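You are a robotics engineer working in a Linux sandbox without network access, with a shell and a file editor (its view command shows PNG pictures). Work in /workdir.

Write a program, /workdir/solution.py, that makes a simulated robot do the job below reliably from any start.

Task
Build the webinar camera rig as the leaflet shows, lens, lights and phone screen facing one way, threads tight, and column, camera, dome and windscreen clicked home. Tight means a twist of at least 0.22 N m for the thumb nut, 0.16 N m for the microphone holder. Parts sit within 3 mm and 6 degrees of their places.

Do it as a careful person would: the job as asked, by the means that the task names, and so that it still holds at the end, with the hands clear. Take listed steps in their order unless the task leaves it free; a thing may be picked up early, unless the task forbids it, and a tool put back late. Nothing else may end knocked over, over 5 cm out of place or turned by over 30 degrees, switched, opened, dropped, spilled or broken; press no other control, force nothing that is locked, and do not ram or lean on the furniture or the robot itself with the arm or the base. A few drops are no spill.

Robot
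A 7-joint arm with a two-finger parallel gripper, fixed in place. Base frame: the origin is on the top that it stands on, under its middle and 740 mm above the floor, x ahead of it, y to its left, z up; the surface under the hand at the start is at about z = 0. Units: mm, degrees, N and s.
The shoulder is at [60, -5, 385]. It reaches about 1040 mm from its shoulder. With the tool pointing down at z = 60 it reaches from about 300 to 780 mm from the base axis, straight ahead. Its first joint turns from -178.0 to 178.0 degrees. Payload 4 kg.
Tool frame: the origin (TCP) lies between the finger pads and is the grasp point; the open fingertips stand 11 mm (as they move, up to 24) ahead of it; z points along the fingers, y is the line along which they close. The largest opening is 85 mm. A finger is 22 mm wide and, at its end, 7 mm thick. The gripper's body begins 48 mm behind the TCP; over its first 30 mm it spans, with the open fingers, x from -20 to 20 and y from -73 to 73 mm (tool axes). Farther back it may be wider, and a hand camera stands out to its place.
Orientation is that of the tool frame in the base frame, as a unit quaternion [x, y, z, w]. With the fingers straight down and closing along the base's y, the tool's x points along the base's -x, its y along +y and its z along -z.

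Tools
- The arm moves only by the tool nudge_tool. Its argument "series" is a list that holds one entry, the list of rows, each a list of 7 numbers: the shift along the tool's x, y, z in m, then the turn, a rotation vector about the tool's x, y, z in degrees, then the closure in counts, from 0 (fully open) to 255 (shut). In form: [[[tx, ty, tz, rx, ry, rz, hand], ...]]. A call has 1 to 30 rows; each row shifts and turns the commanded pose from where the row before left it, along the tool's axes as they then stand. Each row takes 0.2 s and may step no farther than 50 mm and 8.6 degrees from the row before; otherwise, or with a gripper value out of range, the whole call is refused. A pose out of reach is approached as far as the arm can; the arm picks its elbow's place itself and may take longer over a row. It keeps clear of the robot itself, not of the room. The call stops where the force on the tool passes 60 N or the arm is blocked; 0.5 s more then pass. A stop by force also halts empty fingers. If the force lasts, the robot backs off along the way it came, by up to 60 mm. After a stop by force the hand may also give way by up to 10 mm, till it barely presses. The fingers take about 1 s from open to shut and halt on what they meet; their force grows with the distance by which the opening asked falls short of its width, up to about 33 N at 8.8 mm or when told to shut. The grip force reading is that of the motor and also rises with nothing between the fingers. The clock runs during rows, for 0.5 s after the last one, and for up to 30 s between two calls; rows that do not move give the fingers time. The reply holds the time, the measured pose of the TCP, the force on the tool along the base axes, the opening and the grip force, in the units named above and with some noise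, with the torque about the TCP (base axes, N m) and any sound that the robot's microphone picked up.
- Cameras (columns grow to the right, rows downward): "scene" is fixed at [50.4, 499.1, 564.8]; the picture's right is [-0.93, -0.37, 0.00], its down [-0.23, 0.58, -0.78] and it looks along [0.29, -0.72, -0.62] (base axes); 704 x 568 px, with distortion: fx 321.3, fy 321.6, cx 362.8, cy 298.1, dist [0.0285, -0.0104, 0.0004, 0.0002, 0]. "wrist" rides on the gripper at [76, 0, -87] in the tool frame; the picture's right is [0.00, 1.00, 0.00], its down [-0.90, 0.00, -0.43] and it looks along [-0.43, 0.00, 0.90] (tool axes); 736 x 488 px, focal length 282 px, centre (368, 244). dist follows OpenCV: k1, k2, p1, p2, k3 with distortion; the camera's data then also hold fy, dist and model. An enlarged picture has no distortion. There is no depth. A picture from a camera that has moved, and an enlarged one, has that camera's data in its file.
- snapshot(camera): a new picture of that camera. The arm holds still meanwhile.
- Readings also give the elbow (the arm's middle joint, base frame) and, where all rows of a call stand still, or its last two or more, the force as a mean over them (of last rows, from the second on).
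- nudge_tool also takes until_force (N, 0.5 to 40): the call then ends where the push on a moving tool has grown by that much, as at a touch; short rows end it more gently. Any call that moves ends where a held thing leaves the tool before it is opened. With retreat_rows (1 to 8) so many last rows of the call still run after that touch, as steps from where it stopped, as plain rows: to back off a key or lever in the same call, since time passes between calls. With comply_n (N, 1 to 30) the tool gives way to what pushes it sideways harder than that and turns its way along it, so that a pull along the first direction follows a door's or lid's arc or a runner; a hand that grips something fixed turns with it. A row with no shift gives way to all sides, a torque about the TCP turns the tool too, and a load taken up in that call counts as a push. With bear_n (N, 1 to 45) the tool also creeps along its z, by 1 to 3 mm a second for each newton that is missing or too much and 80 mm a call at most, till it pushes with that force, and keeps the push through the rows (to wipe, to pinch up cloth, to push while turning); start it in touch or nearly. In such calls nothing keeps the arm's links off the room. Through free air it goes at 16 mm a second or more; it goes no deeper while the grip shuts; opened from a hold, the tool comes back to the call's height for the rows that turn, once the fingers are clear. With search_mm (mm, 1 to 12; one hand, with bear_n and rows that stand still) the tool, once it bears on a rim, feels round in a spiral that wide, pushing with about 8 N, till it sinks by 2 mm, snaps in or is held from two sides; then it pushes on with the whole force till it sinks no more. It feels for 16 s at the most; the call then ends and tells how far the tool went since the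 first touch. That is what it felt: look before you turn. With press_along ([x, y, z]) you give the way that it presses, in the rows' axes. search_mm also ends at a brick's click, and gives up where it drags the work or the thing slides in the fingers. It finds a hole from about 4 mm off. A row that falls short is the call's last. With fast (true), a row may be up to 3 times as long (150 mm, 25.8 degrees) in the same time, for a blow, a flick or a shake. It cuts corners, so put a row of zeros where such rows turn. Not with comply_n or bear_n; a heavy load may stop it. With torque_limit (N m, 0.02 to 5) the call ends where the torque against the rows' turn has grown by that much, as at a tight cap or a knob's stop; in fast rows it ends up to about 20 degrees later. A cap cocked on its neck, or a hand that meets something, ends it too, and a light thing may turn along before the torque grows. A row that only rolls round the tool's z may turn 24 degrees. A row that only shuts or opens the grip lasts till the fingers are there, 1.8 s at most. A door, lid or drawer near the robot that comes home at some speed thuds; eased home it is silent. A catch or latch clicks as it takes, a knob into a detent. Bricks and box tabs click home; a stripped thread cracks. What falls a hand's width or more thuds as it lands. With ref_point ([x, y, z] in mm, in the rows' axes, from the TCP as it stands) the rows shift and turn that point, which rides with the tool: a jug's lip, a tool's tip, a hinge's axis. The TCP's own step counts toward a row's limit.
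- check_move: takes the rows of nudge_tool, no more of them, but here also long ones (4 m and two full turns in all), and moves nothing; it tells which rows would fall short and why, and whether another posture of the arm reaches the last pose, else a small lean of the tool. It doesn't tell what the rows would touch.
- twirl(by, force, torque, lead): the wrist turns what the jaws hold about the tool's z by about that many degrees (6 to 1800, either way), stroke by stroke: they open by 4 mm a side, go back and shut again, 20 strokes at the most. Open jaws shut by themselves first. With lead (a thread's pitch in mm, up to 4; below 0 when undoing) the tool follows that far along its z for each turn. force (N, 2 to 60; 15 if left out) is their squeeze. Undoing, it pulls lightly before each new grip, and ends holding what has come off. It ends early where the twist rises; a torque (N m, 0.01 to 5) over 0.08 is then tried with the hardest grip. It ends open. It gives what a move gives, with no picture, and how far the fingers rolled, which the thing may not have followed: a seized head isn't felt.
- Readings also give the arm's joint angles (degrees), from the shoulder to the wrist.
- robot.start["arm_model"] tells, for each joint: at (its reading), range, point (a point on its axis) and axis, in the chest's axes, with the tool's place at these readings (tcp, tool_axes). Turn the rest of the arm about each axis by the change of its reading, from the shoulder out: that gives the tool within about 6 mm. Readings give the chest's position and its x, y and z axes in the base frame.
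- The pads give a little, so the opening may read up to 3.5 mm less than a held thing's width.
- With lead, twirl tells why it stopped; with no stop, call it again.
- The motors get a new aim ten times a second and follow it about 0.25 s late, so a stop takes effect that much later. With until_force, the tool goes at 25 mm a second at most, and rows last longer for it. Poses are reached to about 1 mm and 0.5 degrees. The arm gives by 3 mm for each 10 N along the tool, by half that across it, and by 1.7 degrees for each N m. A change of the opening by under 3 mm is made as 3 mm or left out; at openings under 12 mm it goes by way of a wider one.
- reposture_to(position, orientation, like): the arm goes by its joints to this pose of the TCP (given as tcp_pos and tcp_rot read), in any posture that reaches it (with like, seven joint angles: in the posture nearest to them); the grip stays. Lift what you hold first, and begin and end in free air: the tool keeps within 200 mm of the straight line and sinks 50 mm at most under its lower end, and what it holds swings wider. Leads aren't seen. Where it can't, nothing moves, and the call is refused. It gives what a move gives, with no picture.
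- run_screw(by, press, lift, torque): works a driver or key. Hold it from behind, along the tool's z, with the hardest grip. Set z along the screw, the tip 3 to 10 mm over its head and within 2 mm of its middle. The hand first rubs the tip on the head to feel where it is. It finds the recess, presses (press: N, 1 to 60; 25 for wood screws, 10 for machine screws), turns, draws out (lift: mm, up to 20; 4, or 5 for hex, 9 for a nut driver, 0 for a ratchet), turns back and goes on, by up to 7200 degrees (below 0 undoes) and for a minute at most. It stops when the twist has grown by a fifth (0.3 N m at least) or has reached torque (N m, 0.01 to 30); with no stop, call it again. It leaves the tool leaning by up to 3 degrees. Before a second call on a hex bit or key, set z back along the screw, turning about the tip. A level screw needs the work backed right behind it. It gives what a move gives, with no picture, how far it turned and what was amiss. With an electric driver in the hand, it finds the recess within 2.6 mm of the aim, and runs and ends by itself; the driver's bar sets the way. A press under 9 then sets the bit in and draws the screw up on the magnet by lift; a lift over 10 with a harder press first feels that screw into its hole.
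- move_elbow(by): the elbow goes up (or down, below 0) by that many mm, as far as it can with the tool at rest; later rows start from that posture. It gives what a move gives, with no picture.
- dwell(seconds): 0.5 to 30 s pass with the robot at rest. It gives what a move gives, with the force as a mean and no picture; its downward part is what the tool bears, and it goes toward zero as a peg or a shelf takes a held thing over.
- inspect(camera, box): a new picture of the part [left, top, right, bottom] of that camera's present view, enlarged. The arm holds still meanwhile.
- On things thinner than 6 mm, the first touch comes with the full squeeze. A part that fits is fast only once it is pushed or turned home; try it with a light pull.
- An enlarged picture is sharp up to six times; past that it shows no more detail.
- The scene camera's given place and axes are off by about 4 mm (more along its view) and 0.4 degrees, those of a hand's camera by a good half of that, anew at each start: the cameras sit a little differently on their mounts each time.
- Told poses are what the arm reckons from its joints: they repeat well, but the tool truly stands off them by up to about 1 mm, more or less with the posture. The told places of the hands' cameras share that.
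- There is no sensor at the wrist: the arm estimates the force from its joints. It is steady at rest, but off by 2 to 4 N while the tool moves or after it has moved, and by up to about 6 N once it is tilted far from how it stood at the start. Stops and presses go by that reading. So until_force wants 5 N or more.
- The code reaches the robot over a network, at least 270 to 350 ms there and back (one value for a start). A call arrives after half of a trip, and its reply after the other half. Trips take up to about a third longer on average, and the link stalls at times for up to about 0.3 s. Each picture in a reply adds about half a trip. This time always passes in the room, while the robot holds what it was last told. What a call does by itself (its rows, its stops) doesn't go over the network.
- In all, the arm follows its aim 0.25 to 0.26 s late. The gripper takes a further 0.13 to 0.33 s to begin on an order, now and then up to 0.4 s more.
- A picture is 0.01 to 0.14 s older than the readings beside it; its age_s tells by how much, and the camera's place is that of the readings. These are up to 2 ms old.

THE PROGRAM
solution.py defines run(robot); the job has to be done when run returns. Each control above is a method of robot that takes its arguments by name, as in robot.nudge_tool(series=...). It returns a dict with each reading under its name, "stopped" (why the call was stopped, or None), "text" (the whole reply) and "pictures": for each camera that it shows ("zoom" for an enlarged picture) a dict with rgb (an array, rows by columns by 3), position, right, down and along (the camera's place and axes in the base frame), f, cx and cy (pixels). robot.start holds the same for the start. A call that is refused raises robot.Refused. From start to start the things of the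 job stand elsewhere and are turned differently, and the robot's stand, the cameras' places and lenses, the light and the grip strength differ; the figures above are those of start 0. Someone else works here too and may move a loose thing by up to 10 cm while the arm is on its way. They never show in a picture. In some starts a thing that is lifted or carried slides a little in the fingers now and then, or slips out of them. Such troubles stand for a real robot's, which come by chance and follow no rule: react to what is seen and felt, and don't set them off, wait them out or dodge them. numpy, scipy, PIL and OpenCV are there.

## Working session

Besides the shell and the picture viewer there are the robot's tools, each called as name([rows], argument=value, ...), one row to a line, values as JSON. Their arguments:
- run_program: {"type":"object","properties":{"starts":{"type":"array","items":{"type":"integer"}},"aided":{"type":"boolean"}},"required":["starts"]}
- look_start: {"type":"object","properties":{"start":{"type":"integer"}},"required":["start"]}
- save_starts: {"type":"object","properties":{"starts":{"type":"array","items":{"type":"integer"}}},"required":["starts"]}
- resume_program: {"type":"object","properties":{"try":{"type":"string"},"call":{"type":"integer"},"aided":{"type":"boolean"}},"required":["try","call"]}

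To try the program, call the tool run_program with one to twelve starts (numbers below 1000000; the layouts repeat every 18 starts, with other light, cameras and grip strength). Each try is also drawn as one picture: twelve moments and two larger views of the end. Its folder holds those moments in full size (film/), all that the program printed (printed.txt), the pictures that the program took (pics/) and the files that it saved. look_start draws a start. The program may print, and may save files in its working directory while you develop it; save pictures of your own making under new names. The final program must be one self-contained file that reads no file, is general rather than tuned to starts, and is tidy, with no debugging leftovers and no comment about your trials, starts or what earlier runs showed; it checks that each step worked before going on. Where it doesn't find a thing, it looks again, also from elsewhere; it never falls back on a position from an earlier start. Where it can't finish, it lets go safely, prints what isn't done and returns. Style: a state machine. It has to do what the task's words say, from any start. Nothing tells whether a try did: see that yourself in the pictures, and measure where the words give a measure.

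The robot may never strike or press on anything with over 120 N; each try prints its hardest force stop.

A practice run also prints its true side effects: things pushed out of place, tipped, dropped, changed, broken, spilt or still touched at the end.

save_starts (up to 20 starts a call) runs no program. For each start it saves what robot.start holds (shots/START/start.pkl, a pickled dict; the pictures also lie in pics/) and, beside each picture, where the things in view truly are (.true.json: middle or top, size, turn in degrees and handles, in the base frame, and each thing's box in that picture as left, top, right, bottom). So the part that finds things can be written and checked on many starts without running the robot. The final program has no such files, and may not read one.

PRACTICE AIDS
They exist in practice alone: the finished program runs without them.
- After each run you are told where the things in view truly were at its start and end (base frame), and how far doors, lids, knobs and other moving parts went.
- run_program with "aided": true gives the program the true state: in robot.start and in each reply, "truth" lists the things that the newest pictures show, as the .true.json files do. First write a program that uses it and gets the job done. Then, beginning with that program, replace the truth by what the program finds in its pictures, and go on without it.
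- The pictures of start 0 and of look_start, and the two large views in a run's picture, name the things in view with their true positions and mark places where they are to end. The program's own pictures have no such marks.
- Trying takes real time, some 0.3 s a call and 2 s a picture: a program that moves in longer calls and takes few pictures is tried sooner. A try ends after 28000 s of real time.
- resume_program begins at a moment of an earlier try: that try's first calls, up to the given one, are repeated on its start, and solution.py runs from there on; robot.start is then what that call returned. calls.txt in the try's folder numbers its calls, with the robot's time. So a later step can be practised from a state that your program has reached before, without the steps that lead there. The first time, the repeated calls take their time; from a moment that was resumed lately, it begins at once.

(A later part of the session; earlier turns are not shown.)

```bash
cd /workdir; ls; wc -l src/*.py; ls tries 2>/dev/null | tail; cat dev/log.sh
```

```text
data
dev
pics
runs
shots
solution.py
src
start0
tmp
    95 src/a_geometry.py
   205 src/b_solids.py
    59 src/c_parts.py
    52 src/d_hand.py
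   240 src/e_views.py
   197 src/f_search.py
    92 src/g_arm.py
    73 src/h_room.py
   295 src/i_motion.py
   170 src/j_finding.py
   228 src/k_bench.py
   332 src/l_grasps.py
    34 src/m_steps.py
   291 src/n_builder.py
  2363 total
#!/bin/bash
# usage: log.sh RUN_START [from-regex] [to-regex]
sed -n "/${2:-^}/,/${3:-NEVERMATCH}/p" /workdir/runs/${1/_/_start}/o.txt | grep -v -E "held 0.[789][0-9] op [0-9.]*  [0-9]*$|^found" | sed -E 's/\[ +/[/g; s/ +/ /g; s/-0\. /0 /g; s/-0\.\]/0]/g; s/ \]/]/g; s/\. / /g; s/\.\]/]/g; s/ MB [0-9]+//; s/, / /g; s/nudge_//' | cut -c1-${W:-170}
```

```bash
cd /workdir; cat src/a_*.py src/b_*.py src/c_*.py src/d_*.py
```

```text
import collections
import copy
import functools
import itertools
import re

import cv2
import numpy as np
from scipy.spatial.transform import Rotation

# ---------------------------------------------------------------- geometry
# Poses are 4x4 matrices, lengths are in mm, angles in degrees.

X, Y, Z = np.eye(3)
CORNERS = np.array(list(itertools.product((-1, 1), repeat=3)))


def unit(v):
    return v / np.maximum(np.linalg.norm(v, axis=-1, keepdims=True), 1e-9)


def pose(rot=None, pos=(0, 0, 0)):
    rot = np.eye(3) if rot is None else np.asarray(rot)
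    pos = np.asarray(pos, float)
    out = np.zeros(np.broadcast_shapes(rot.shape[:-2], pos.shape[:-1]) + (4, 4))
    out[..., :3, :3], out[..., :3, 3], out[..., 3, 3] = rot, pos, 1
    return out


def shift(x=0, y=0, z=0):
    return pose(None, (x, y, z))


def turn(axis, degrees):
    vec = np.asarray(degrees, float)[..., None] * axis
    return pose(Rotation.from_rotvec(vec.reshape(-1, 3), degrees=True).as_matrix().reshape(vec.shape + (3,)))


def inverse(T):
    back = np.swapaxes(T[..., :3, :3], -1, -2)
    return pose(back, -np.einsum("...ij,...j->...i", back, T[..., :3, 3]))


def apply(T, points):
    return np.asarray(points, float) @ np.swapaxes(T[..., :3, :3], -1, -2) + (
        T[:3, 3] if T.ndim == 2 else T[..., None, :3, 3])


def moved(T, by):
    out = T.copy()
    out[..., :3, 3] += by
    return out


def turned_about(T, point, rotvec):
    """T, turned by a rotation vector (radians) about a point."""
    rot = Rotation.from_rotvec(rotvec).as_matrix()
    return pose(rot, point - np.einsum("...ij,...j->...i", rot, point)) @ T


def angle(u, v):
    return np.degrees(np.arccos(np.clip(np.sum(unit(u) * unit(v), -1), -1, 1)))


def turn_between(A, B):
    trace = np.sum(A[..., :3, :3] * B[..., :3, :3], (-1, -2))
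    return np.degrees(np.arccos(np.clip((trace - 1) / 2, -1, 1)))


def swing(u, v):
    """The shortest rotation vector that takes direction u to direction v."""
    axis = np.cross(u, v)
    if np.linalg.norm(axis) < 1e-6:
        axis = np.cross(u, [0.36, 0.48, 0.8])
    return unit(axis) * np.radians(angle(u, v))


def blend(A, B, shares):
    shares = np.asarray(shares, float)[:, None]
    vec = Rotation.from_matrix(A[:3, :3].T @ B[:3, :3]).as_rotvec()
    return pose(A[:3, :3] @ Rotation.from_rotvec(shares * vec).as_matrix(),
                A[:3, 3] + shares * (B[:3, 3] - A[:3, 3]))


def sphere_points(count):
    k = np.arange(count) + 0.5
    z, phi = 1 - 2 * k / count, k * np.pi * (1 + 5 ** 0.5)
    return np.stack([np.sqrt(1 - z * z) * np.cos(phi), np.sqrt(1 - z * z) * np.sin(phi), z], 1)


def spread(low, high, gap, least=1):
    count = max(least, int(round((high - low) / gap)))
    return low + (np.arange(count) + 0.5) / count * (high - low)


# ------------------------------------------------------------------ solids
# A shape is made of boxes and turned bodies; those without paint are holes.

class Box:
    def __init__(self, x, y, z, paint=None):
        spans = [(-s / 2, s / 2) if np.isscalar(s) else s for s in (x, y, z)]
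        self.low, self.high = np.array(spans, float).T
        self.paint = paint

    def at(self, x=0, y=0):
        low, high = self.low + (x, y, 0), self.high + (x, y, 0)
        return Box(*zip(low, high), self.paint)

    def corners(self, margin=0.0):
        return (self.low + self.high) / 2 + ((self.high - self.low) / 2 + margin) * CORNERS

    def inside(self, p):
        return np.all((p > self.low) & (p < self.high), -1)

    def planes(self):
        return np.vstack([np.eye(3), -np.eye(3)]), np.r_[self.high, -self.low]

    def edges(self, gap):
        """Runs of edge points: place, tangent, and the two facets' normals if the edge is smooth."""
        for k in range(3):
            i, j = (k + 1) % 3, (k + 2) % 3
            for a, b in itertools.product((self.low, self.high), repeat=2):
                along = spread(self.low[k], self.high[k], gap, 2)
                points = np.outer(along, np.eye(3)[k])
                points[:, i], points[:, j] = a[i], b[j]
                yield points, np.eye(3)[k], np.zeros(3), np.zeros(3)

    def skin(self, gap):
        for k in range(3):
            for side, sign in ((self.low, -1), (self.high, 1)):
                axes = [[side[k]] if i == k else spread(self.low[i], self.high[i], gap) for i in range(3)]
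                yield np.array(list(itertools.product(*axes))), sign * np.eye(3)[k]


class Lathe:
    FACETS = 40

    def __init__(self, profile, paint=None, place=None):
        self.radii, self.heights = np.array(profile, float).T
        self.paint = paint
        self.place = np.eye(4) if place is None else place

    def at(self, x=0, y=0):
        return Lathe(list(zip(self.radii, self.heights)), self.paint, shift(x, y) @ self.place)

    def inside(self, p):
        p = apply(inverse(self.place), p)
        return np.hypot(p[..., 0], p[..., 1]) < np.interp(p[..., 2], self.heights, self.radii, -1, -1)

    def ring(self, radius, height, phi):
        phi, radius, height = np.broadcast_arrays(phi, radius, height)
        return np.stack([radius * np.cos(phi), radius * np.sin(phi), height], -1).reshape(-1, 3)

    def bands(self):
        for k in range(len(self.radii) - 1):
            r, z = self.radii[k:k + 2], self.heights[k:k + 2]
            yield r, z, unit(np.array([z[1] - z[0], r[0] - r[1]])), np.hypot(r[1] - r[0], z[1] - z[0])

    def planes(self):
        phi = np.arange(20) * np.pi / 10
        normals, offsets = [np.array([Z, -Z])], [[self.heights[-1], -self.heights[0]]]
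        for r, z, normal, _ in self.bands():
            normals.append(self.ring(*normal, phi))
            offsets.append(np.full(20, normal @ (0.99 * r[0], z[0])))
        normals = np.vstack(normals) @ self.place[:3, :3].T
        return normals, np.concatenate(offsets) + normals @ self.place[:3, 3]

    def edges(self, gap):
        rot = self.place[:3, :3].T
        for radius, height in zip(self.radii, self.heights):
            if radius > 1:
                phi = spread(0, 2 * np.pi, gap / radius, 16)
                yield (apply(self.place, self.ring(radius, height, phi)),
                       self.ring(1, 0, phi + np.pi / 2) @ rot, np.zeros(3), np.zeros(3))
        if self.paint:
            phi, half = spread(0, 2 * np.pi, 2 * np.pi / self.FACETS), np.pi / self.FACETS
            for r, z, normal, length in self.bands():
                for s in spread(0, 1, gap / length):
                    yield (apply(self.place, self.ring(np.interp(s, (0, 1), r), np.interp(s, (0, 1), z), phi)),
                           self.ring(-normal[1], normal[0], phi) @ rot,
                           self.ring(*normal, phi - half) @ rot, self.ring(*normal, phi + half) @ rot)

    def skin(self, gap):
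        rot = self.place[:3, :3].T
        for r, z, normal, length in self.bands():
            for s in spread(0, 1, gap / length):
                radius = np.interp(s, (0, 1), r)
                phi = spread(0, 2 * np.pi, gap / radius, 8)
                yield apply(self.place, self.ring(radius, np.interp(s, (0, 1), z), phi)), self.ring(*normal, phi) @ rot
        for end, sign in ((0, -1), (-1, 1)):
            for radius in spread(0, self.radii[end], gap):
                phi = spread(0, 2 * np.pi, gap / max(radius, 0.1), 4)
                yield apply(self.place, self.ring(radius, self.heights[end], phi)), sign * Z @ rot


def rod(radius, low, high, paint=None, place=None):
    return Lathe([(radius, low), (radius, high)], paint, place)


def gather(runs):
    runs = [np.broadcast_arrays(*run) for run in runs]
    return [np.concatenate(column) for column in zip(*runs)]


class Shape:
    """A rigid thing, with sample points on its edges and on its painted skin."""

    def __init__(self, *pieces, gap=2.0, skin_gap=4.0):
        self.pieces, self.skin_gap = pieces, skin_gap
        self.solids = [piece for piece in pieces if piece.paint]
        self.round = all(isinstance(piece, Lathe) for piece in pieces)
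        self.paints = list(dict.fromkeys(piece.paint for piece in self.solids))
        planes = [piece.planes() for piece in self.solids]
        self.normals, self.offsets = (np.concatenate(column) for column in zip(*planes))
        self.starts = np.cumsum([0] + [len(offsets) for _, offsets in planes])[:-1]
        self.sample_edges(gap)
        self.sample_skin(skin_gap)
        self.outlines = [gather(piece.edges(1000))[0] if isinstance(piece, Lathe) else piece.corners() for piece in self.solids]
        self.cloud = np.vstack([self.skin, self.edge[~self.smooth][::2]])
        self.low, self.high = self.edge.min(0), self.edge.max(0)
        self.middle = (self.low + self.high) / 2
        self.radius = np.linalg.norm(self.edge - self.middle, axis=1).max()

    def box(self, margin=0.0):
        """The corners of a box round the shape."""
        return self.middle + (self.high - self.middle + margin) * CORNERS

    def paint_at(self, p):
        """At each point the number of its paint, from 1 on, or 0 in the air."""
        found = np.zeros(p.shape[:-1], int)
        for piece in self.pieces:
            found[piece.inside(p)] = self.paints.index(piece.paint) + 1 if piece.paint else 0
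        return found

    def sample_edges(self, gap):
        point, tangent, left, right = gather(run for piece in self.pieces for run in piece.edges(gap))
        across = unit(np.cross(tangent, [0.36, 0.48, 0.8]))
        phi = np.arange(24)[:, None, None] * np.pi / 12 + 0.1
        round_it = self.paint_at(point + 0.2 * (np.cos(phi) * across + np.sin(phi) * np.cross(tangent, across)))
        filled = np.sum(round_it > 0, 0)
        mixed = np.any((round_it > 0) & (round_it != round_it.max(0)), 0)
        smooth = np.any(left != 0, 1)
        keep = (filled > 0) & (filled < 24) & (smooth | mixed | (np.abs(filled - 12) > 1))
        self.edge, self.tangent, self.smooth = point[keep], tangent[keep], smooth[keep]
        self.left, self.right = left[keep], right[keep]

    def sample_skin(self, gap):
        point, normal, paint = gather((p, n, np.full((1, 3), self.paints.index(piece.paint) + 1))
                                      for piece in self.solids for p, n in piece.skin(gap))
        keep = (self.paint_at(point + 0.2 * normal) == 0) & (self.paint_at(point - 0.2 * normal) == paint[:, 0])
        self.skin, self.skin_normal, self.skin_paint = point[keep], normal[keep], paint[keep, 0] - 1

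    def distance(self, points):
        """About how far the points lie outside; holes count as filled."""
        return np.maximum.reduceat(points @ self.normals.T - self.offsets, self.starts, axis=-1).min(-1)

    def hides(self, points, eye, grow=-0.25):
        """Whether the shape stands between each point and the eye."""
        outside = points @ self.normals.T - self.offsets - grow
        rate = (eye - points) @ self.normals.T
        rate[np.abs(rate) < 1e-9] = 1e-9
        crossing = -outside / rate
        enter = np.maximum.reduceat(np.where(rate < 0, crossing, 0), self.starts, axis=1)
        leave = np.minimum.reduceat(np.where(rate > 0, crossing, 1), self.starts, axis=1)
        return np.any(np.maximum(enter, 0) < np.minimum(leave, 1), 1)

    def edges_seen(self, eye):
        ray = eye - self.edge
        outline = np.sum(self.left * ray, 1) * np.sum(self.right * ray, 1) <= 0
        index = np.flatnonzero(outline)
        return index[~self.hides(self.edge[index], eye)]

    def skin_seen(self, eye):
        index = np.flatnonzero(np.sum(self.skin_normal * unit(eye - self.skin), 1) > 0.2)
        return index[~self.hides(self.skin[index], eye)]

    def looks(self):
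        """For each of SIGHTS, equally many seen points on edges and skin, and how much of each is seen."""
        rows = []
        for sight in SIGHTS:
            eye = self.middle + sight * max(350, 5 * self.radius)
            edge, skin = self.edges_seen(eye), self.skin_seen(eye)
            length = np.linalg.norm(np.cross(self.tangent[edge], sight), axis=1)
            area = np.maximum(self.skin_normal[skin] @ sight, 0)
            edge, skin = edge[drawn(length, 120)], skin[drawn(area, 90)]
            rows.append((self.edge[edge], self.tangent[edge], self.skin[skin], self.skin_paint[skin],
                         length.sum(), area.sum()))
        edge, tangent, skin, paint, length, area = (np.array(column, np.float32) for column in zip(*rows))
        return edge, tangent, skin, paint, length / length.mean(), area / area.mean()


SIGHTS = sphere_points(140)


def drawn(weights, count):
    """So many indices, spread evenly by weight."""
    return np.searchsorted(np.cumsum(weights), spread(0, weights.sum(), weights.sum() / count))


# ------------------------------------------------------------------- parts
# Each part's frame: origin under its middle as built in, z up, the front towards -y.

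FORWARD = turn(X, 90)
SHAPES = {
    "base": Shape(
        Box(260, 160, (2, 16), "slate"), Box(38, 38, (16, 36), "black").at(0, 45),
        Lathe([(4, 16), (4, 25.8), (3, 27)], "metal").at(-85, -40),
        Box(20.8, 20.8, (8, 36)).at(0, 45), Box(80, 26, (8, 16)).at(80, -40), gap=3, skin_gap=7),
    "holder": Shape(rod(16.7, 0, 40, "teal"), rod(11.7, 16, 40), rod(4.3, 0, 12)),
    "column": Shape(
        Box(20, 20, (0, 120), "metal"), Box(35.6, 35.6, (120, 124), "metal"), Box(14, 14, (124, 132), "metal"),
        Lathe([(4, 132), (4, 154), (3.2, 155)], "metal")),
    "crossbar": Shape(
        Box(270, 30, (0, 10), "blue"), Box(40, (-75, -15), (0, 10), "blue"),
        Box(22, 22, (10, 18), "black").at(-115), Box(22, 22, (10, 18), "black").at(115),
        Box(14.8, 14.8, (0, 10)), Box(12.6, 12.6, (0, 10)).at(0, -58),
        Box(11, 11, (0, 18)).at(-115), Box(11, 11, (0, 18)).at(115), gap=2.5, skin_gap=5),
    "washer": Shape(rod(14, 0, 5, "white"), rod(4.5, 0, 5), skin_gap=3),
    "nut": Shape(rod(16.7, 4, 18, "orange"), rod(9, 0, 4, "orange"), rod(4.3, 0, 18)),
    "camera": Shape(
        Box(58, 34, (9, 47), "black"), Box(12, 12, (0, 9), "metal"), Lathe([(3.6, 47), (3.6, 54), (2.6, 55)], "metal"),
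        rod(15, 17, 25, "metal", shift(z=28) @ FORWARD), rod(14, 25, 32, "metal", shift(z=28) @ FORWARD)),
    "dome": Shape(Lathe([(8.9, 0), (8.9, 18.2), (4.9, 23)], "red"), rod(3.7, 0, 9), gap=1.5, skin_gap=3),
    "light": Shape(
        Box(74, (-2, 12), (17, 73), "black"), Box(74, (-12, -2), (17, 23), "black"),
        Box((-37, -27), (-12, -2), (23, 73), "black"), Box((27, 37), (-12, -2), (23, 73), "black"),
        Box(60, (-2, -1), (24.5, 71.3), "lamp"), Box(10, 10, (0, 17), "metal"), Box(64, (-8, -2), (23, 73))),
    "diffuser": Shape(Box(61.8, 4.2, (0, 66), "cream")),
    "cradle": Shape(Box(78, 24, (0, 34), "green"), Box(67.8, 10.8, (6, 34))),
    "microphone": Shape(rod(11, 0, 61, "metal"), Lathe([(9.5, 61), (9.5, 85.7), (7.5, 88)], "black")),
    "phone": Shape(Box(66, 9, (0, 134), "pink"), Box(62, (-4.5, -3.5), (3, 131), "black"), gap=3, skin_gap=6),
    "windscreen": Shape(Lathe([(18, 0), (18, 26), (16, 35.5), (3, 41)], "yellow"), rod(9.8, 0, 26)),
}


# The board's frame: origin on the desk under its middle, turned like the base on it.
BOARD_HALF, BOARD_TOP = np.array([410, 165]), 8.0
JOB_HALF_WIDTH, JOB_BACK = 560, 590  # the walls and other people's things lie beyond
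BASE_ON_BOARD = shift(0, 45, BOARD_TOP)
MAT = Shape(Box(*2 * BOARD_HALF, (0, BOARD_TOP), "mat"), gap=8, skin_gap=20)
POCKETS = [((-300, 90), 23.4, 23.4, 20), ((-200, 90), 21.4, 21.4, 22), ((-210, -15), 13.4, 13.4, 10),
           ((210, -30), 11.4, 11.4, 18), ((320, -30), 11.4, 11.4, 18), ((210, -120), 63.4, 5.6, 22),
           ((320, -120), 63.4, 5.6, 22), ((320, 85), 67.6, 10.8, 22)]
RACK = Shape(
    *(Box(w + 12, d + 12, (8, 8 + h), "wood").at(*at) for at, w, d, h in POCKETS),
    *(Box(w, d, (8, 8 + h)).at(*at) for at, w, d, h in POCKETS),
    *(Box(10, 44, (8, 20), "wood").at(x, -82) for x in (-60, 60)), Box(48, 10, (8, 20), "wood").at(0, -122),
    *(rod(3, 8, 11, "wood").at(*at) for at in ((-300, -20), (-330, -115), (-260, -115))),
    rod(3, 8, 21, "wood").at(-190, -115), gap=2.5)
SHAPES["leaflet"] = Shape(Box(420, (0, 3), (4, 306), "paper"), gap=8, skin_gap=12)
LEAFLET_LEAN = turn(X, -30)
# Where on the board the kit keeps its parts.
HOMES = {"crossbar": [shift(0, -82, 20)], "washer": [shift(-190, -115, 16)], "phone": [shift(320, 85, 8)],
         "diffuser": [shift(x, -120, 8) for x in (210, 320)], "light": [shift(x, -30, 9) for x in (210, 320)],
         "camera": [shift(-210, -15, 9)], "column": [shift(-200, 90, 8)], "microphone": [shift(-300, 90, 8)]}
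RACKED = ("crossbar", "washer", "phone", "diffuser")


# -------------------------------------------------------------------- hand

FULL_OPENING = 85.0
EYE = shift(76, 0, -87) @ turn(Y, -25.55) @ turn(Z, 90)


def fingertip(opening):
    """How far the fingertips stand ahead of the TCP; the linkage swings them forward as it shuts."""
    return np.sqrt(57.15 ** 2 - (opening / 2 - 5.5) ** 2) - 33


def finger_boxes(opening):
    half, tip = opening / 2, fingertip(opening)
    boxes = []
    for side in (1, -1):
        for width, inner, outer, back, front in ((22, 0, 7.5, -38, 0), (22, 0, 13.5, -42, -5), (34, -2, 32, -56, -41)):
            boxes.append(Box(width, sorted((side * (half + inner), side * (half + outer))),
                             (tip + back, tip + front), "hand"))
    return boxes + [Box(40, 2 * min(73, half + 52), (tip - 72, tip - 56), "hand"),
                    Box(40, 146, (-100, tip - 72), "hand")]


BODY_BOXES = [Box(78, 84, (-205, -97), "hand"), Box(92, 92, (-330, -205), "hand"),
              Box((-58, -28), 44, (-136, -84), "hand"), Box((30, 102), 30, (-132, -83), "hand"),
              Box((30, 84), 96, (-177, -137), "hand")]


def screening_boxes(opening):
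    """What of the hand stands in its camera's way: between the knuckles there is a gap."""
    tip, inner = fingertip(opening), np.clip(opening / 2 - 2, 1, 12)
    return finger_boxes(opening)[:-2] + [Box(40, 146, (-100, tip - 68), "hand")] + [
        Box(40, span, (tip - 72, tip - 56), "hand") for span in ((inner, 73), (-73, -inner))]


@functools.cache
def fingers(opening):
    return Shape(*screening_boxes(opening), gap=30, skin_gap=60)


class PadLines:
    """The lines of the fully open fingers that stand out in the hand camera's pictures."""

    ENDS = np.array([[(-11, 42.5, -25), (-11, 42.5, 4)], [(-6, 42.5, 10.2), (5, 42.5, 10.2)],
                     [(11, 43, 6.4), (11, 48, 6.4)], [(11, 43.8, -26), (11, 43.8, 4)],
                     [(11, 49, -26), (11, 49, -4)], [(11, 44.5, -27.3), (11, 48.3, -27.3)]])

    def __init__(self):
        ends = np.concatenate([self.ENDS, self.ENDS * (1, -1, 1)]) + (0.7, 0, -0.1)
        self.edge = np.concatenate([np.linspace(a, b, 10) for a, b in ends])
        self.tangent = np.repeat(unit(ends[:, 1] - ends[:, 0]), 10, 0)
```

```bash
cd /workdir; cat src/e_*.py src/f_*.py
```

```text
# ------------------------------------------------------------------- views

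class Mount:
    """What the hand camera's told place is off by, in its own axes."""

    def __init__(self):
        self.error = np.zeros(6)
        self.fix = np.eye(4)

    def set(self, error):
        self.error = error
        self.fix = pose(Rotation.from_rotvec(error[3:]).as_matrix(), error[:3])


class View:
    def __init__(self, picture, tool, opening, mount):
        axes = np.column_stack([picture["right"], picture["down"], picture["along"]])
        self.told = pose(Rotation.from_matrix(axes).as_matrix(), picture["position"])
        self.tool, self.opening, self.mount = tool, opening, mount
        if tool is not None:
            self.tool = pose(self.told[:3, :3] @ EYE[:3, :3].T, tool[:3, 3])
            self.told = self.tool @ EYE
        self.f, self.centre = picture["f"], np.array([picture["cx"], picture["cy"]]) - 0.5
        self.rgb = np.ascontiguousarray(picture["rgb"], np.uint8)
        self.size = np.array(self.rgb.shape[1::-1])
        self.cache = {}

    @property
    def camera(self):
        return self.told @ self.mount.fix

    @property
    def eye(self):
        return self.camera[:3, 3]

    def project(self, points):
        camera = self.camera
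        local = (points - camera[:3, 3]) @ camera[:3, :3]
        depth = np.maximum(local[..., 2], 1e-3)
        return local[..., :2] * (self.f / depth)[..., None] + self.centre, depth

    def rays(self, pixels):
        flat = (pixels - self.centre) / self.f
        return np.concatenate([flat, np.ones_like(flat[..., :1])], -1) @ self.camera[:3, :3].T

    def on_plane(self, pixels, height):
        rays = self.rays(pixels)
        return self.eye + rays * ((height - self.eye[2]) / np.minimum(rays[..., 2:], -1e-3))

    def in_frame(self, pixels, border=3):
        return np.all((pixels > border) & (pixels < self.size - 1 - border), -1)

    def shows(self, points, blockers=(), finger_margin=1.5):
        """Which points lie in the picture, with neither the fingers nor a blocker in front."""
        seen = self.in_frame(self.project(points)[0])
        hand = [] if self.tool is None or self.opening is None else [(fingers(round(self.opening)), self.tool, finger_margin)]
        for shape, T, grow in hand + [(*b, -0.3) for b in blockers]:
            index, back = np.flatnonzero(seen), inverse(T)
            if len(index):
                seen[index] = ~shape.hides(apply(back, points[index]), apply(back, self.eye), grow)
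        return seen

    def free(self):
        """A mask of the pixels that the hand doesn't cover."""
        mask = np.ones(self.rgb.shape[:2], np.float32)
        for box in screening_boxes(self.opening) if self.tool is not None else ():
            corners = apply(self.tool, box.corners(1.5))
            cv2.fillConvexPoly(mask, cv2.convexHull(np.clip(self.project(corners)[0], -3e4, 3e4).astype(np.int32)), 0)
        return mask

    def tones(self, level):
        """The picture on a scale that evens out bright and dark edges, halved `level` times."""
        if level not in self.cache:
            if level == 0:
                self.cache[0] = cv2.GaussianBlur(np.log(self.rgb.astype(np.float32) + 30), (0, 0), 0.7)
            else:
                self.cache[level] = cv2.pyrDown(self.tones(level - 1))
        return self.cache[level]


def sample(image, pixels):
    flat = np.ascontiguousarray(pixels.reshape(-1, pixels.shape[-2], 2), np.float32)
    values = cv2.remap(image, flat, None, cv2.INTER_LINEAR, borderMode=cv2.BORDER_REPLICATE)
    return values.reshape(pixels.shape[:-1] + image.shape[2:])


def edges_in_view(shape, T, view, blockers=(), most=400):
    index = shape.edges_seen(apply(inverse(T), view.eye))
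    index = index[view.shows(apply(T, shape.edge[index]), blockers)]
    if len(index) > most:
        index = index[np.linspace(0, len(index) - 1, most).astype(int)]
    return index


def measure_edges(shape, T, view, index, reach):
    """Looks across each model edge, up to `reach` mm, for the picture's edge.

    Gives the points, the directions in which they were measured, the gaps in mm and the edges' strength.
    """
    points = apply(T, shape.edge[index])
    pixels, depth = view.project(points)
    along = view.project(points + 0.5 * shape.tangent[index] @ T[:3, :3].T)[0] - pixels
    per_mm = view.f / depth
    upright = np.linalg.norm(along, axis=1) > 0.08 * per_mm
    along = unit(along)
    across = along[:, ::-1] * (1, -1)
    span = max(reach * np.median(per_mm), 2.0)
    level = int(np.clip(np.log2(span / 5), 0, 3))
    steps = np.arange(-9, 10)
    step = span / 7
    grid = (pixels[:, None, None] + steps[:, None, None] * step * across[:, None, None]
            + np.array([-1.3, 0, 1.3])[:, None] * 2 ** level * along[:, None, None])
    profile = sample(view.tones(level), grid.reshape(len(index), -1, 2) / 2 ** level)
    profile = profile.reshape(len(index), len(steps), 3, 3).mean(2)
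    slope = (profile[:, 2:] - profile[:, :-2]) * (2 ** level / (2 * step))
    grey = slope.mean(-1)
    strength = np.sqrt(grey ** 2 + 3 * np.mean((slope - grey[..., None]) ** 2, -1))
    middle = strength[:, 1:-1]
    peak = (middle >= strength[:, :-2]) & (middle > strength[:, 2:])
    merit = peak * middle ** 2 / (middle ** 2 + 0.03 ** 2) * middle ** 0.3 * np.exp(-0.5 * (steps[2:-2] / 4.5) ** 2)
    best, rows = merit.argmax(1), np.arange(len(index))
    before, top, after = (strength[rows, best + k] for k in range(3))
    offset = steps[2:-2][best] + 0.5 * (before - after) / np.minimum(before - 2 * top + after, -1e-9)
    found = upright & (merit[rows, best] > 0)
    flat = (pixels - view.centre) / view.f
    direction = np.column_stack([across, -np.sum(across * flat, 1)]) @ view.camera[:3, :3].T
    trust = found * top ** 2 / (top ** 2 + 0.02 ** 2)
    return points, direction, np.where(found, offset, 0) * step / per_mm, trust, span / np.median(per_mm)


def edge_equations(shape, T, view, index, reach, pivot):
    """Weighted equations for a small shift and turn (about the pivot) of the shape."""
    points, direction, gap, trust, reach = measure_edges(shape, T, view, index, reach)
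    noise = np.hypot(0.12, 0.3 * np.linalg.norm(points - view.eye, axis=1) / view.f)
    weight = trust / (1 + (gap / (0.35 * reach)) ** 2) ** 2 / noise ** 2 * min(1, 40 / len(index))
    return np.hstack([direction, np.cross(points - pivot, direction)]), gap, weight


def nudged(T, pivot, step):
    return moved(turned_about(T, pivot, step[3:]), step[:3])


def leeway(mm, degrees, axes=np.eye(3)):
    """The weights of a guess that is good to so many mm and degrees along and about the axes."""
    weights = np.zeros((6, 6))
    weights[:3, :3] = axes / np.square(mm) @ axes.T
    weights[3:, 3:] = axes / np.square(np.radians(degrees)) @ axes.T
    return weights


def refine(shape, T, views, reaches=(4, 2.5, 1.5, 1, 0.7), prior=None, guess=None, blockers=(), pivot=None, most=400):
    """Fits the shape's edges to the pictures, held to the guess by the prior's weights.

    The shape's size is a seventh unknown, so that an outline that is a little off isn't taken for a change in depth.
    """
    prior = np.pad(leeway(15, 25) if prior is None else prior, (0, 1))
    prior[6, 6] = (shape.radius / 0.4) ** 2
    guess = T if guess is None else guess
    pivot = shape.middle if pivot is None else pivot
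    for reach in reaches:
        seen = [(view, edges_in_view(shape, T, view, blockers, most)) for view in views]
        for _ in range(2):
            centre = apply(T, pivot)
            drift = np.r_[centre - apply(guess, pivot), Rotation.from_matrix(T[:3, :3] @ guess[:3, :3].T).as_rotvec(), 0]
            A, b = prior.copy(), -prior @ drift
            for view, index in seen:
                if len(index) > 5:
                    J, gap, weight = edge_equations(shape, T, view, index, reach, centre)
                    J = np.column_stack([J, np.sum(J[:, :3] @ T[:3, :3] * (shape.edge[index] - shape.middle), 1)])
                    A += J.T * weight @ J
                    b += J.T @ (weight * gap)
            T = nudged(T, centre, np.linalg.solve(A, b)[:6])
    return T


def agreement(shape, T, views, blockers=()):
    """The share of the shape's visible edges that the pictures show in their places."""
    good = count = 0
    for view in views:
        index = edges_in_view(shape, T, view, blockers)
        if len(index) > 5:
            gap, trust = measure_edges(shape, T, view, index, 1.5)[2:4]
            good, count = good + np.sum(np.sqrt(trust) * np.exp(-2 * gap ** 2)), count + len(index)
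    return good / (count + 10)


def best_fit(shape, starts, views, prior, blockers=(), pivot=None, lead=0.05):
    """The fit and its agreement from the best of several starts; the others have to beat the first by a lead."""
    reaches = (5, 2.5, 1.5, 1) if shape.radius > 60 else (2.5, 1.5, 1)
    fits = [refine(shape, T, views, reaches, prior, None, blockers, pivot, 150) for T in starts]
    merits = np.array([agreement(shape, T, views, blockers) for T in fits])
    best = np.argmax(merits + lead * (np.arange(len(fits)) == 0))
    T = refine(shape, fits[best], views, (1, 0.7), prior, fits[best] if best else starts[0], blockers, pivot)
    return T, agreement(shape, T, views, blockers)


class Group:
    """The edges that several things have near a point, to be fitted as one shape in the base frame."""

    def __init__(self, things, middle, radius):
        self.things, self.middle, self.radius = things, middle, radius
        self.edge = np.vstack([apply(T, shape.edge) for shape, T in things])
        self.tangent = np.vstack([shape.tangent @ T[:3, :3].T for shape, T in things])
        self.starts = np.cumsum([0] + [len(shape.edge) for shape, _ in things])
        self.near = np.linalg.norm(self.edge - middle, axis=1) < radius

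    def edges_seen(self, eye):
        eyes = [apply(inverse(T), eye) for _, T in self.things]
        index = np.concatenate([shape.edges_seen(e) + k for (shape, _), e, k in zip(self.things, eyes, self.starts)])
        index = index[self.near[index]]
        for (shape, T), local in zip(self.things, eyes):
            index = index[~shape.hides(apply(inverse(T), self.edge[index]), local, -0.4)]
        return index


def calibrate(views, board, fixed, reaches=(5, 4, 3, 2, 1.5, 1, 1, 0.7)):
    """Fits the camera's mount and the board's pose to the fingers and to the things that are fixed to the board."""
    mount, pads, priors = views[0].mount, PadLines(), (leeway([1.5, 1.5, 3], 0.25), leeway([50, 50, 0.7], [0.08, 0.08, 9]))
    for reach in np.repeat(reaches, 2):
        centre = board[:3, 3]
        A = np.block([[priors[0], np.zeros((6, 6))], [np.zeros((6, 6)), priors[1]]])
        lean = Rotation.from_matrix(board[:3, :3]).apply(Z)
        b = -A @ np.r_[mount.error, 0, 0, centre[2], -lean[1], lean[0], 0]
        for view in views:
            shown = np.flatnonzero(view.in_frame(view.project(apply(view.tool, pads.edge))[0]))
            seen = [(shape, board @ T, edges_in_view(shape, board @ T, view), 1) for shape, T in fixed]
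            for shape, T, index, on_board in [*seen, (pads, view.tool, shown, 0)]:
                if len(index) > 20:
                    J, gap, weight = edge_equations(shape, T, view, index, reach if on_board else 0.7, centre)
                    turning = J[:, 3:] + np.cross(centre - view.eye, J[:, :3])
                    J = np.hstack([-J[:, :3] @ view.camera[:3, :3], -turning @ view.camera[:3, :3], on_board * J])
                    A += J.T * weight @ J
                    b += J.T @ (weight * gap)
        step = np.linalg.solve(A, b)
        mount.set(mount.error + step[:6])
        board = nudged(board, centre, step[6:])
    return board


# ------------------------------------------------- what pictures say of poses

# Hue, its tolerance and the least saturation, all against the grey of the mat.
HUES = {"red": (-8, 24, 0.45), "orange": (-54, 15, 0.6), "yellow": (-82, 14, 0.55), "green": (-141, 20, 0.3),
        "teal": (177, 20, 0.3), "blue": (123, 25, 0.25), "pink": (10, 40, 0.12), "wood": (-55, 22, 0.24)}


def ramp(values, low, high):
    return np.clip((values - low) / (high - low), 0, 1)


def paint_evidence(tones, paint):
    """From -1 to 1, how much each pixel speaks for the paint."""
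    light, red, blue = tones.mean(-1), tones[..., 0] - tones[..., 1], tones[..., 2] - tones[..., 1]
    chroma = np.hypot(red, blue)
    grey = ramp(chroma, 0.3, 0.16)
    if paint in HUES:
        hue, tolerance, least = HUES[paint]
        off = np.abs((np.degrees(np.arctan2(blue, red)) - hue + 180) % 360 - 180)
        return 2 * ramp(off, 1.3 * tolerance, 0.7 * tolerance) * ramp(chroma, 0.8 * least, 1.2 * least) - 1
    if paint == "black":
        return 1.7 * ramp(chroma, 0.45, 0.25) * ramp(2 * np.minimum(blue, 0.12) - light, 0.1, 0.55) - 0.9
    if paint == "metal":
        return grey * (0.6 + 0.8 * ramp(np.abs(light), 0.12, 0.5)) - 0.7
    if paint == "white":
        return 2 * grey * ramp(light, 0.2, 0.5) - 1
    if paint == "paper":
        return 1.6 * grey * ramp(light, 0.05, 0.35) - 0.6
    if paint == "lamp":
        return 2 * ramp(tones[..., 1], 0.05, 0.45) * ramp(red, 0.45, 0.3) - 1
    if paint == "cream":
        return 1.6 * ramp(red, 0.2, 0.1) * ramp(light - blue, 0.1, 0.35) * ramp(chroma, 0.5, 0.35) - 0.8
    return 0.8 * grey - 0.5


class Evidence:
    """A view's maps of paints and of edge directions, at any blur."""

    def __init__(self, view, grey, distance):
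        self.view, self.maps = view, {}
        self.level = int(np.clip(np.log2(view.f / distance / 1.4), 0, 2))
        self.per_mm = view.f / distance / 2 ** self.level
        self.free = self.halved(view.free, self.level)
        self.grey = grey.astype(np.float32)
        self.forget()

    def forget(self):
        """Drops what was made for the last search."""
        self.maps = {key: value for key, value in self.maps.items() if key == ("edges", 0)}
        self.open = cv2.copyMakeBorder(self.free, 1, 1, 1, 1, cv2.BORDER_CONSTANT)

    def explain(self, shape, T, filled=True):
        """Takes the pixels of a known thing, or only its outlines, out of all scores."""
        for outline in shape.outlines:
            pixels, depth = self.view.project(apply(T, outline))
            if depth.min() > 10:
                hull = cv2.convexHull(np.clip(8 * (pixels / 2 ** self.level + 1), -1e6, 1e6).astype(np.int32))
                cv2.polylines(self.open, [hull], True, 0, int(2 * self.per_mm) + 1, shift=3)
                if filled:
                    cv2.fillConvexPoly(self.open, hull, 0, shift=3)

    @staticmethod
    def halved(image, times):
        for _ in range(times):
            image = cv2.pyrDown(image)
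        return image

    def paints(self, names):
        tones = np.log(self.halved(self.view.rgb.astype(np.float32), self.level) + 4) - self.grey
        return [paint_evidence(tones, paint) * self.free for paint in names]

    def edges(self):
        """Thin edges as vectors of twice their angle, so that texture cancels out when blurred."""
        tones = self.view.tones(self.level)
        self.view.cache.clear()
        dx, dy = (cv2.Sobel(tones, -1, *order, scale=1 / 8) for order in ((1, 0), (0, 1)))
        dx, dy = (2 * d - d.mean(-1, keepdims=True) for d in (dx, dy))
        field = np.dstack([np.mean(dx * dx - dy * dy, -1), np.mean(2 * dx * dy, -1)])
        power = np.linalg.norm(field, axis=-1) + 1e-9
        half = np.arctan2(field[..., 1], field[..., 0]) / 2
        grid = np.dstack(np.meshgrid(*map(np.arange, power.shape[::-1])))
        step = np.dstack([np.cos(half), np.sin(half)])
        crest = (power >= sample(power, grid + step)) & (power > sample(power, grid - step))
        return -field * (crest * self.free / (power + 0.028 ** 2))[..., None]

    def blurred(self, what, mm):
        """The map of the edges or of some paints, one under the other, and its pixels per pixel of the view."""
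        if what == "open":
            return self.open, self.open.shape[::-1], 0.5 ** self.level
        if (what, 0) not in self.maps:
            self.maps[what, 0] = [m.astype(np.float16) for m in ([self.edges()] if what == "edges" else self.paints(what))]
        if (what, mm) not in self.maps:
            self.maps = {key: value for key, value in self.maps.items() if key[0] != what or key[1] == 0}
            sigma = max(mm * self.per_mm, 0.8)
            times = int(max(np.log2(sigma), 0))
            maps = [self.halved(m.astype(np.float32), times) for m in self.maps[what, 0]]
            maps = [cv2.GaussianBlur(m, (0, 0), 0.85 * sigma / 2 ** times) for m in maps]
            gain = 2.5 * sigma if what == "edges" else 1
            maps = [cv2.copyMakeBorder(m * np.float32(gain), 1, 1, 1, 1, cv2.BORDER_CONSTANT) for m in maps]
            self.maps[what, mm] = np.vstack(maps), maps[0].shape[1::-1], 0.5 ** (self.level + times)
        return self.maps[what, mm]

    def read(self, what, mm, flat, layer=0):
        """The map's values at points given on the camera's unit plane."""
        image, size, scale = self.blurred(what, mm)
        x, y = (np.clip(flat[k] * np.float32(self.view.f * scale) + np.float32(self.view.centre[k] * scale + 1),
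                        0, size[k] - 1) for k in (0, 1))
        return cv2.remap(image, x, y + layer * size[1], cv2.INTER_LINEAR)

    def score(self, shape, poses, mm, stride=1):
        """How well the shape at each pose explains the picture's edges and paints, and what share of it is seen."""
        edge, tangent, skin, paint, length, area = shape.looks
        seen = inverse(self.view.camera) @ poses
        sight = np.argmax((inverse(seen)[:, :3, 3] - shape.middle) @ SIGHTS.T, 1)
        rot, pos = seen[:, :3, :3].astype(np.float32), seen[:, :3, 3:].astype(np.float32)

        def turned(points):
            return np.moveaxis(rot @ np.swapaxes(points[sight, ::stride], 1, 2), 1, 0)

        def flattened(points):
            p = turned(points) + np.moveaxis(pos, 1, 0)
            return p[:2] / np.maximum(p[2], 1)

        skin, edge = flattened(skin), flattened(edge)
        paints = self.read(tuple(shape.paints), 0.6 * mm, skin, paint[sight, ::stride]) * self.read("open", 0, skin)
        shown = self.read("open", 0, edge)
        edges = (self.along_edges(edge, turned(tangent), mm) - 0.1) * shown
        return edges.mean(1) * length[sight] + 0.5 * paints.mean(1) * area[sight], shown.mean(1)

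    def along_edges(self, flat, way, mm):
        """How well points that run some way (in the camera's axes) lie on the picture's edges."""
        dx, dy = way[:2] - flat * way[2]
        field = self.read("edges", mm, flat)
        along = (field[..., 0] * (dx * dx - dy * dy) + field[..., 1] * 2 * dx * dy) / (dx * dx + dy * dy + 1e-6)
        return np.clip(along, -0.3, 1)


def rough_mount(views):
    """The shift of the camera on its mount that puts the open fingers where the pictures show them."""
    pads = PadLines()
    shifts = np.array(list(itertools.product(np.arange(-6, 6.1, 0.6), np.arange(-6, 6.1, 0.6), range(-10, 11))))
    points = np.moveaxis(apply(inverse(EYE), pads.edge) - shifts[:, None], 2, 0).astype(np.float32)
    way = (pads.tangent @ EYE[:3, :3]).T[:, None]
    merit = 0
    for view in views:
        evidence = Evidence(view, np.zeros(3), 200)
        evidence.free = 1
        merit = merit + evidence.along_edges(points[:2] / points[2], way, 0.8).mean(1)
    return np.r_[shifts[merit.argmax()], 0, 0, 0]


def scores(shape, poses, evidence, mm, stride=1):
    """The mean score in the views that show each pose; it counts for less where these are few."""
    batches = np.array_split(poses, len(poses) // 3000 + 1)
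    total, shown = np.hstack([np.sum([e.score(shape, batch, mm, stride) for e in evidence], 0) for batch in batches])
    return total / np.sqrt((shown + 0.01) * np.maximum(shown, min(len(evidence), 2.5)))


def distinct(shape, poses, merits, count, apart):
    """The best poses of which no two are alike."""
    order = np.argsort(-merits)[:400 * count]
    marks = apply(poses[order], np.array([shape.middle, shape.middle + Z * shape.radius, shape.middle + Y * shape.radius]))
    marks = marks[:, :2] if shape.round else marks
    left, chosen = np.ones(len(order), bool), []
    while left.any() and len(chosen) < count:
        k = left.argmax()
        chosen.append(order[k])
        left &= np.linalg.norm(marks - marks[k], axis=2).max(1) > apart
    return poses[chosen]


def evolve(shape, poses, rate, schedule, freedom=np.eye(6), brood=40):
    """Improves each pose by random steps; the schedule lists blur and step, in mm. `rate` takes poses and blur."""
    random = np.random.default_rng(0)
    rows = np.arange(len(poses))
    for blur, step in schedule:
        steps = random.normal(size=(len(poses), brood, 6)) * (random.random((len(poses), brood, 6)) < 0.55)
        steps *= step * random.uniform(0.3, 1.2, (len(poses), brood, 1))
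        steps[:, 0] = 0
        steps = (steps @ freedom).reshape(-1, 6)
        parents = np.repeat(poses, brood, 0)
        young = moved(turned_about(parents, apply(parents, shape.middle[None])[:, 0], steps[:, 3:] * 1.4 / shape.radius),
                      steps[:, :3])
        merits = rate(young, blur).reshape(-1, brood)
        poses = young.reshape(-1, brood, 4, 4)[rows, merits.argmax(1)]
    return poses, merits.max(1)


def standings(ups, step, round_shape):
    """Orientations with each of the shape's directions `ups` pointing up, turned all round in steps."""
    found = []
    for up in ups:
        yaws = np.arange(0, 360, 360 if round_shape and abs(up[2]) > 0.99 else step)
        found.append(turn(Z, yaws) @ pose(Rotation.from_rotvec(swing(up, Z)).as_matrix()))
    return np.concatenate(found)
```

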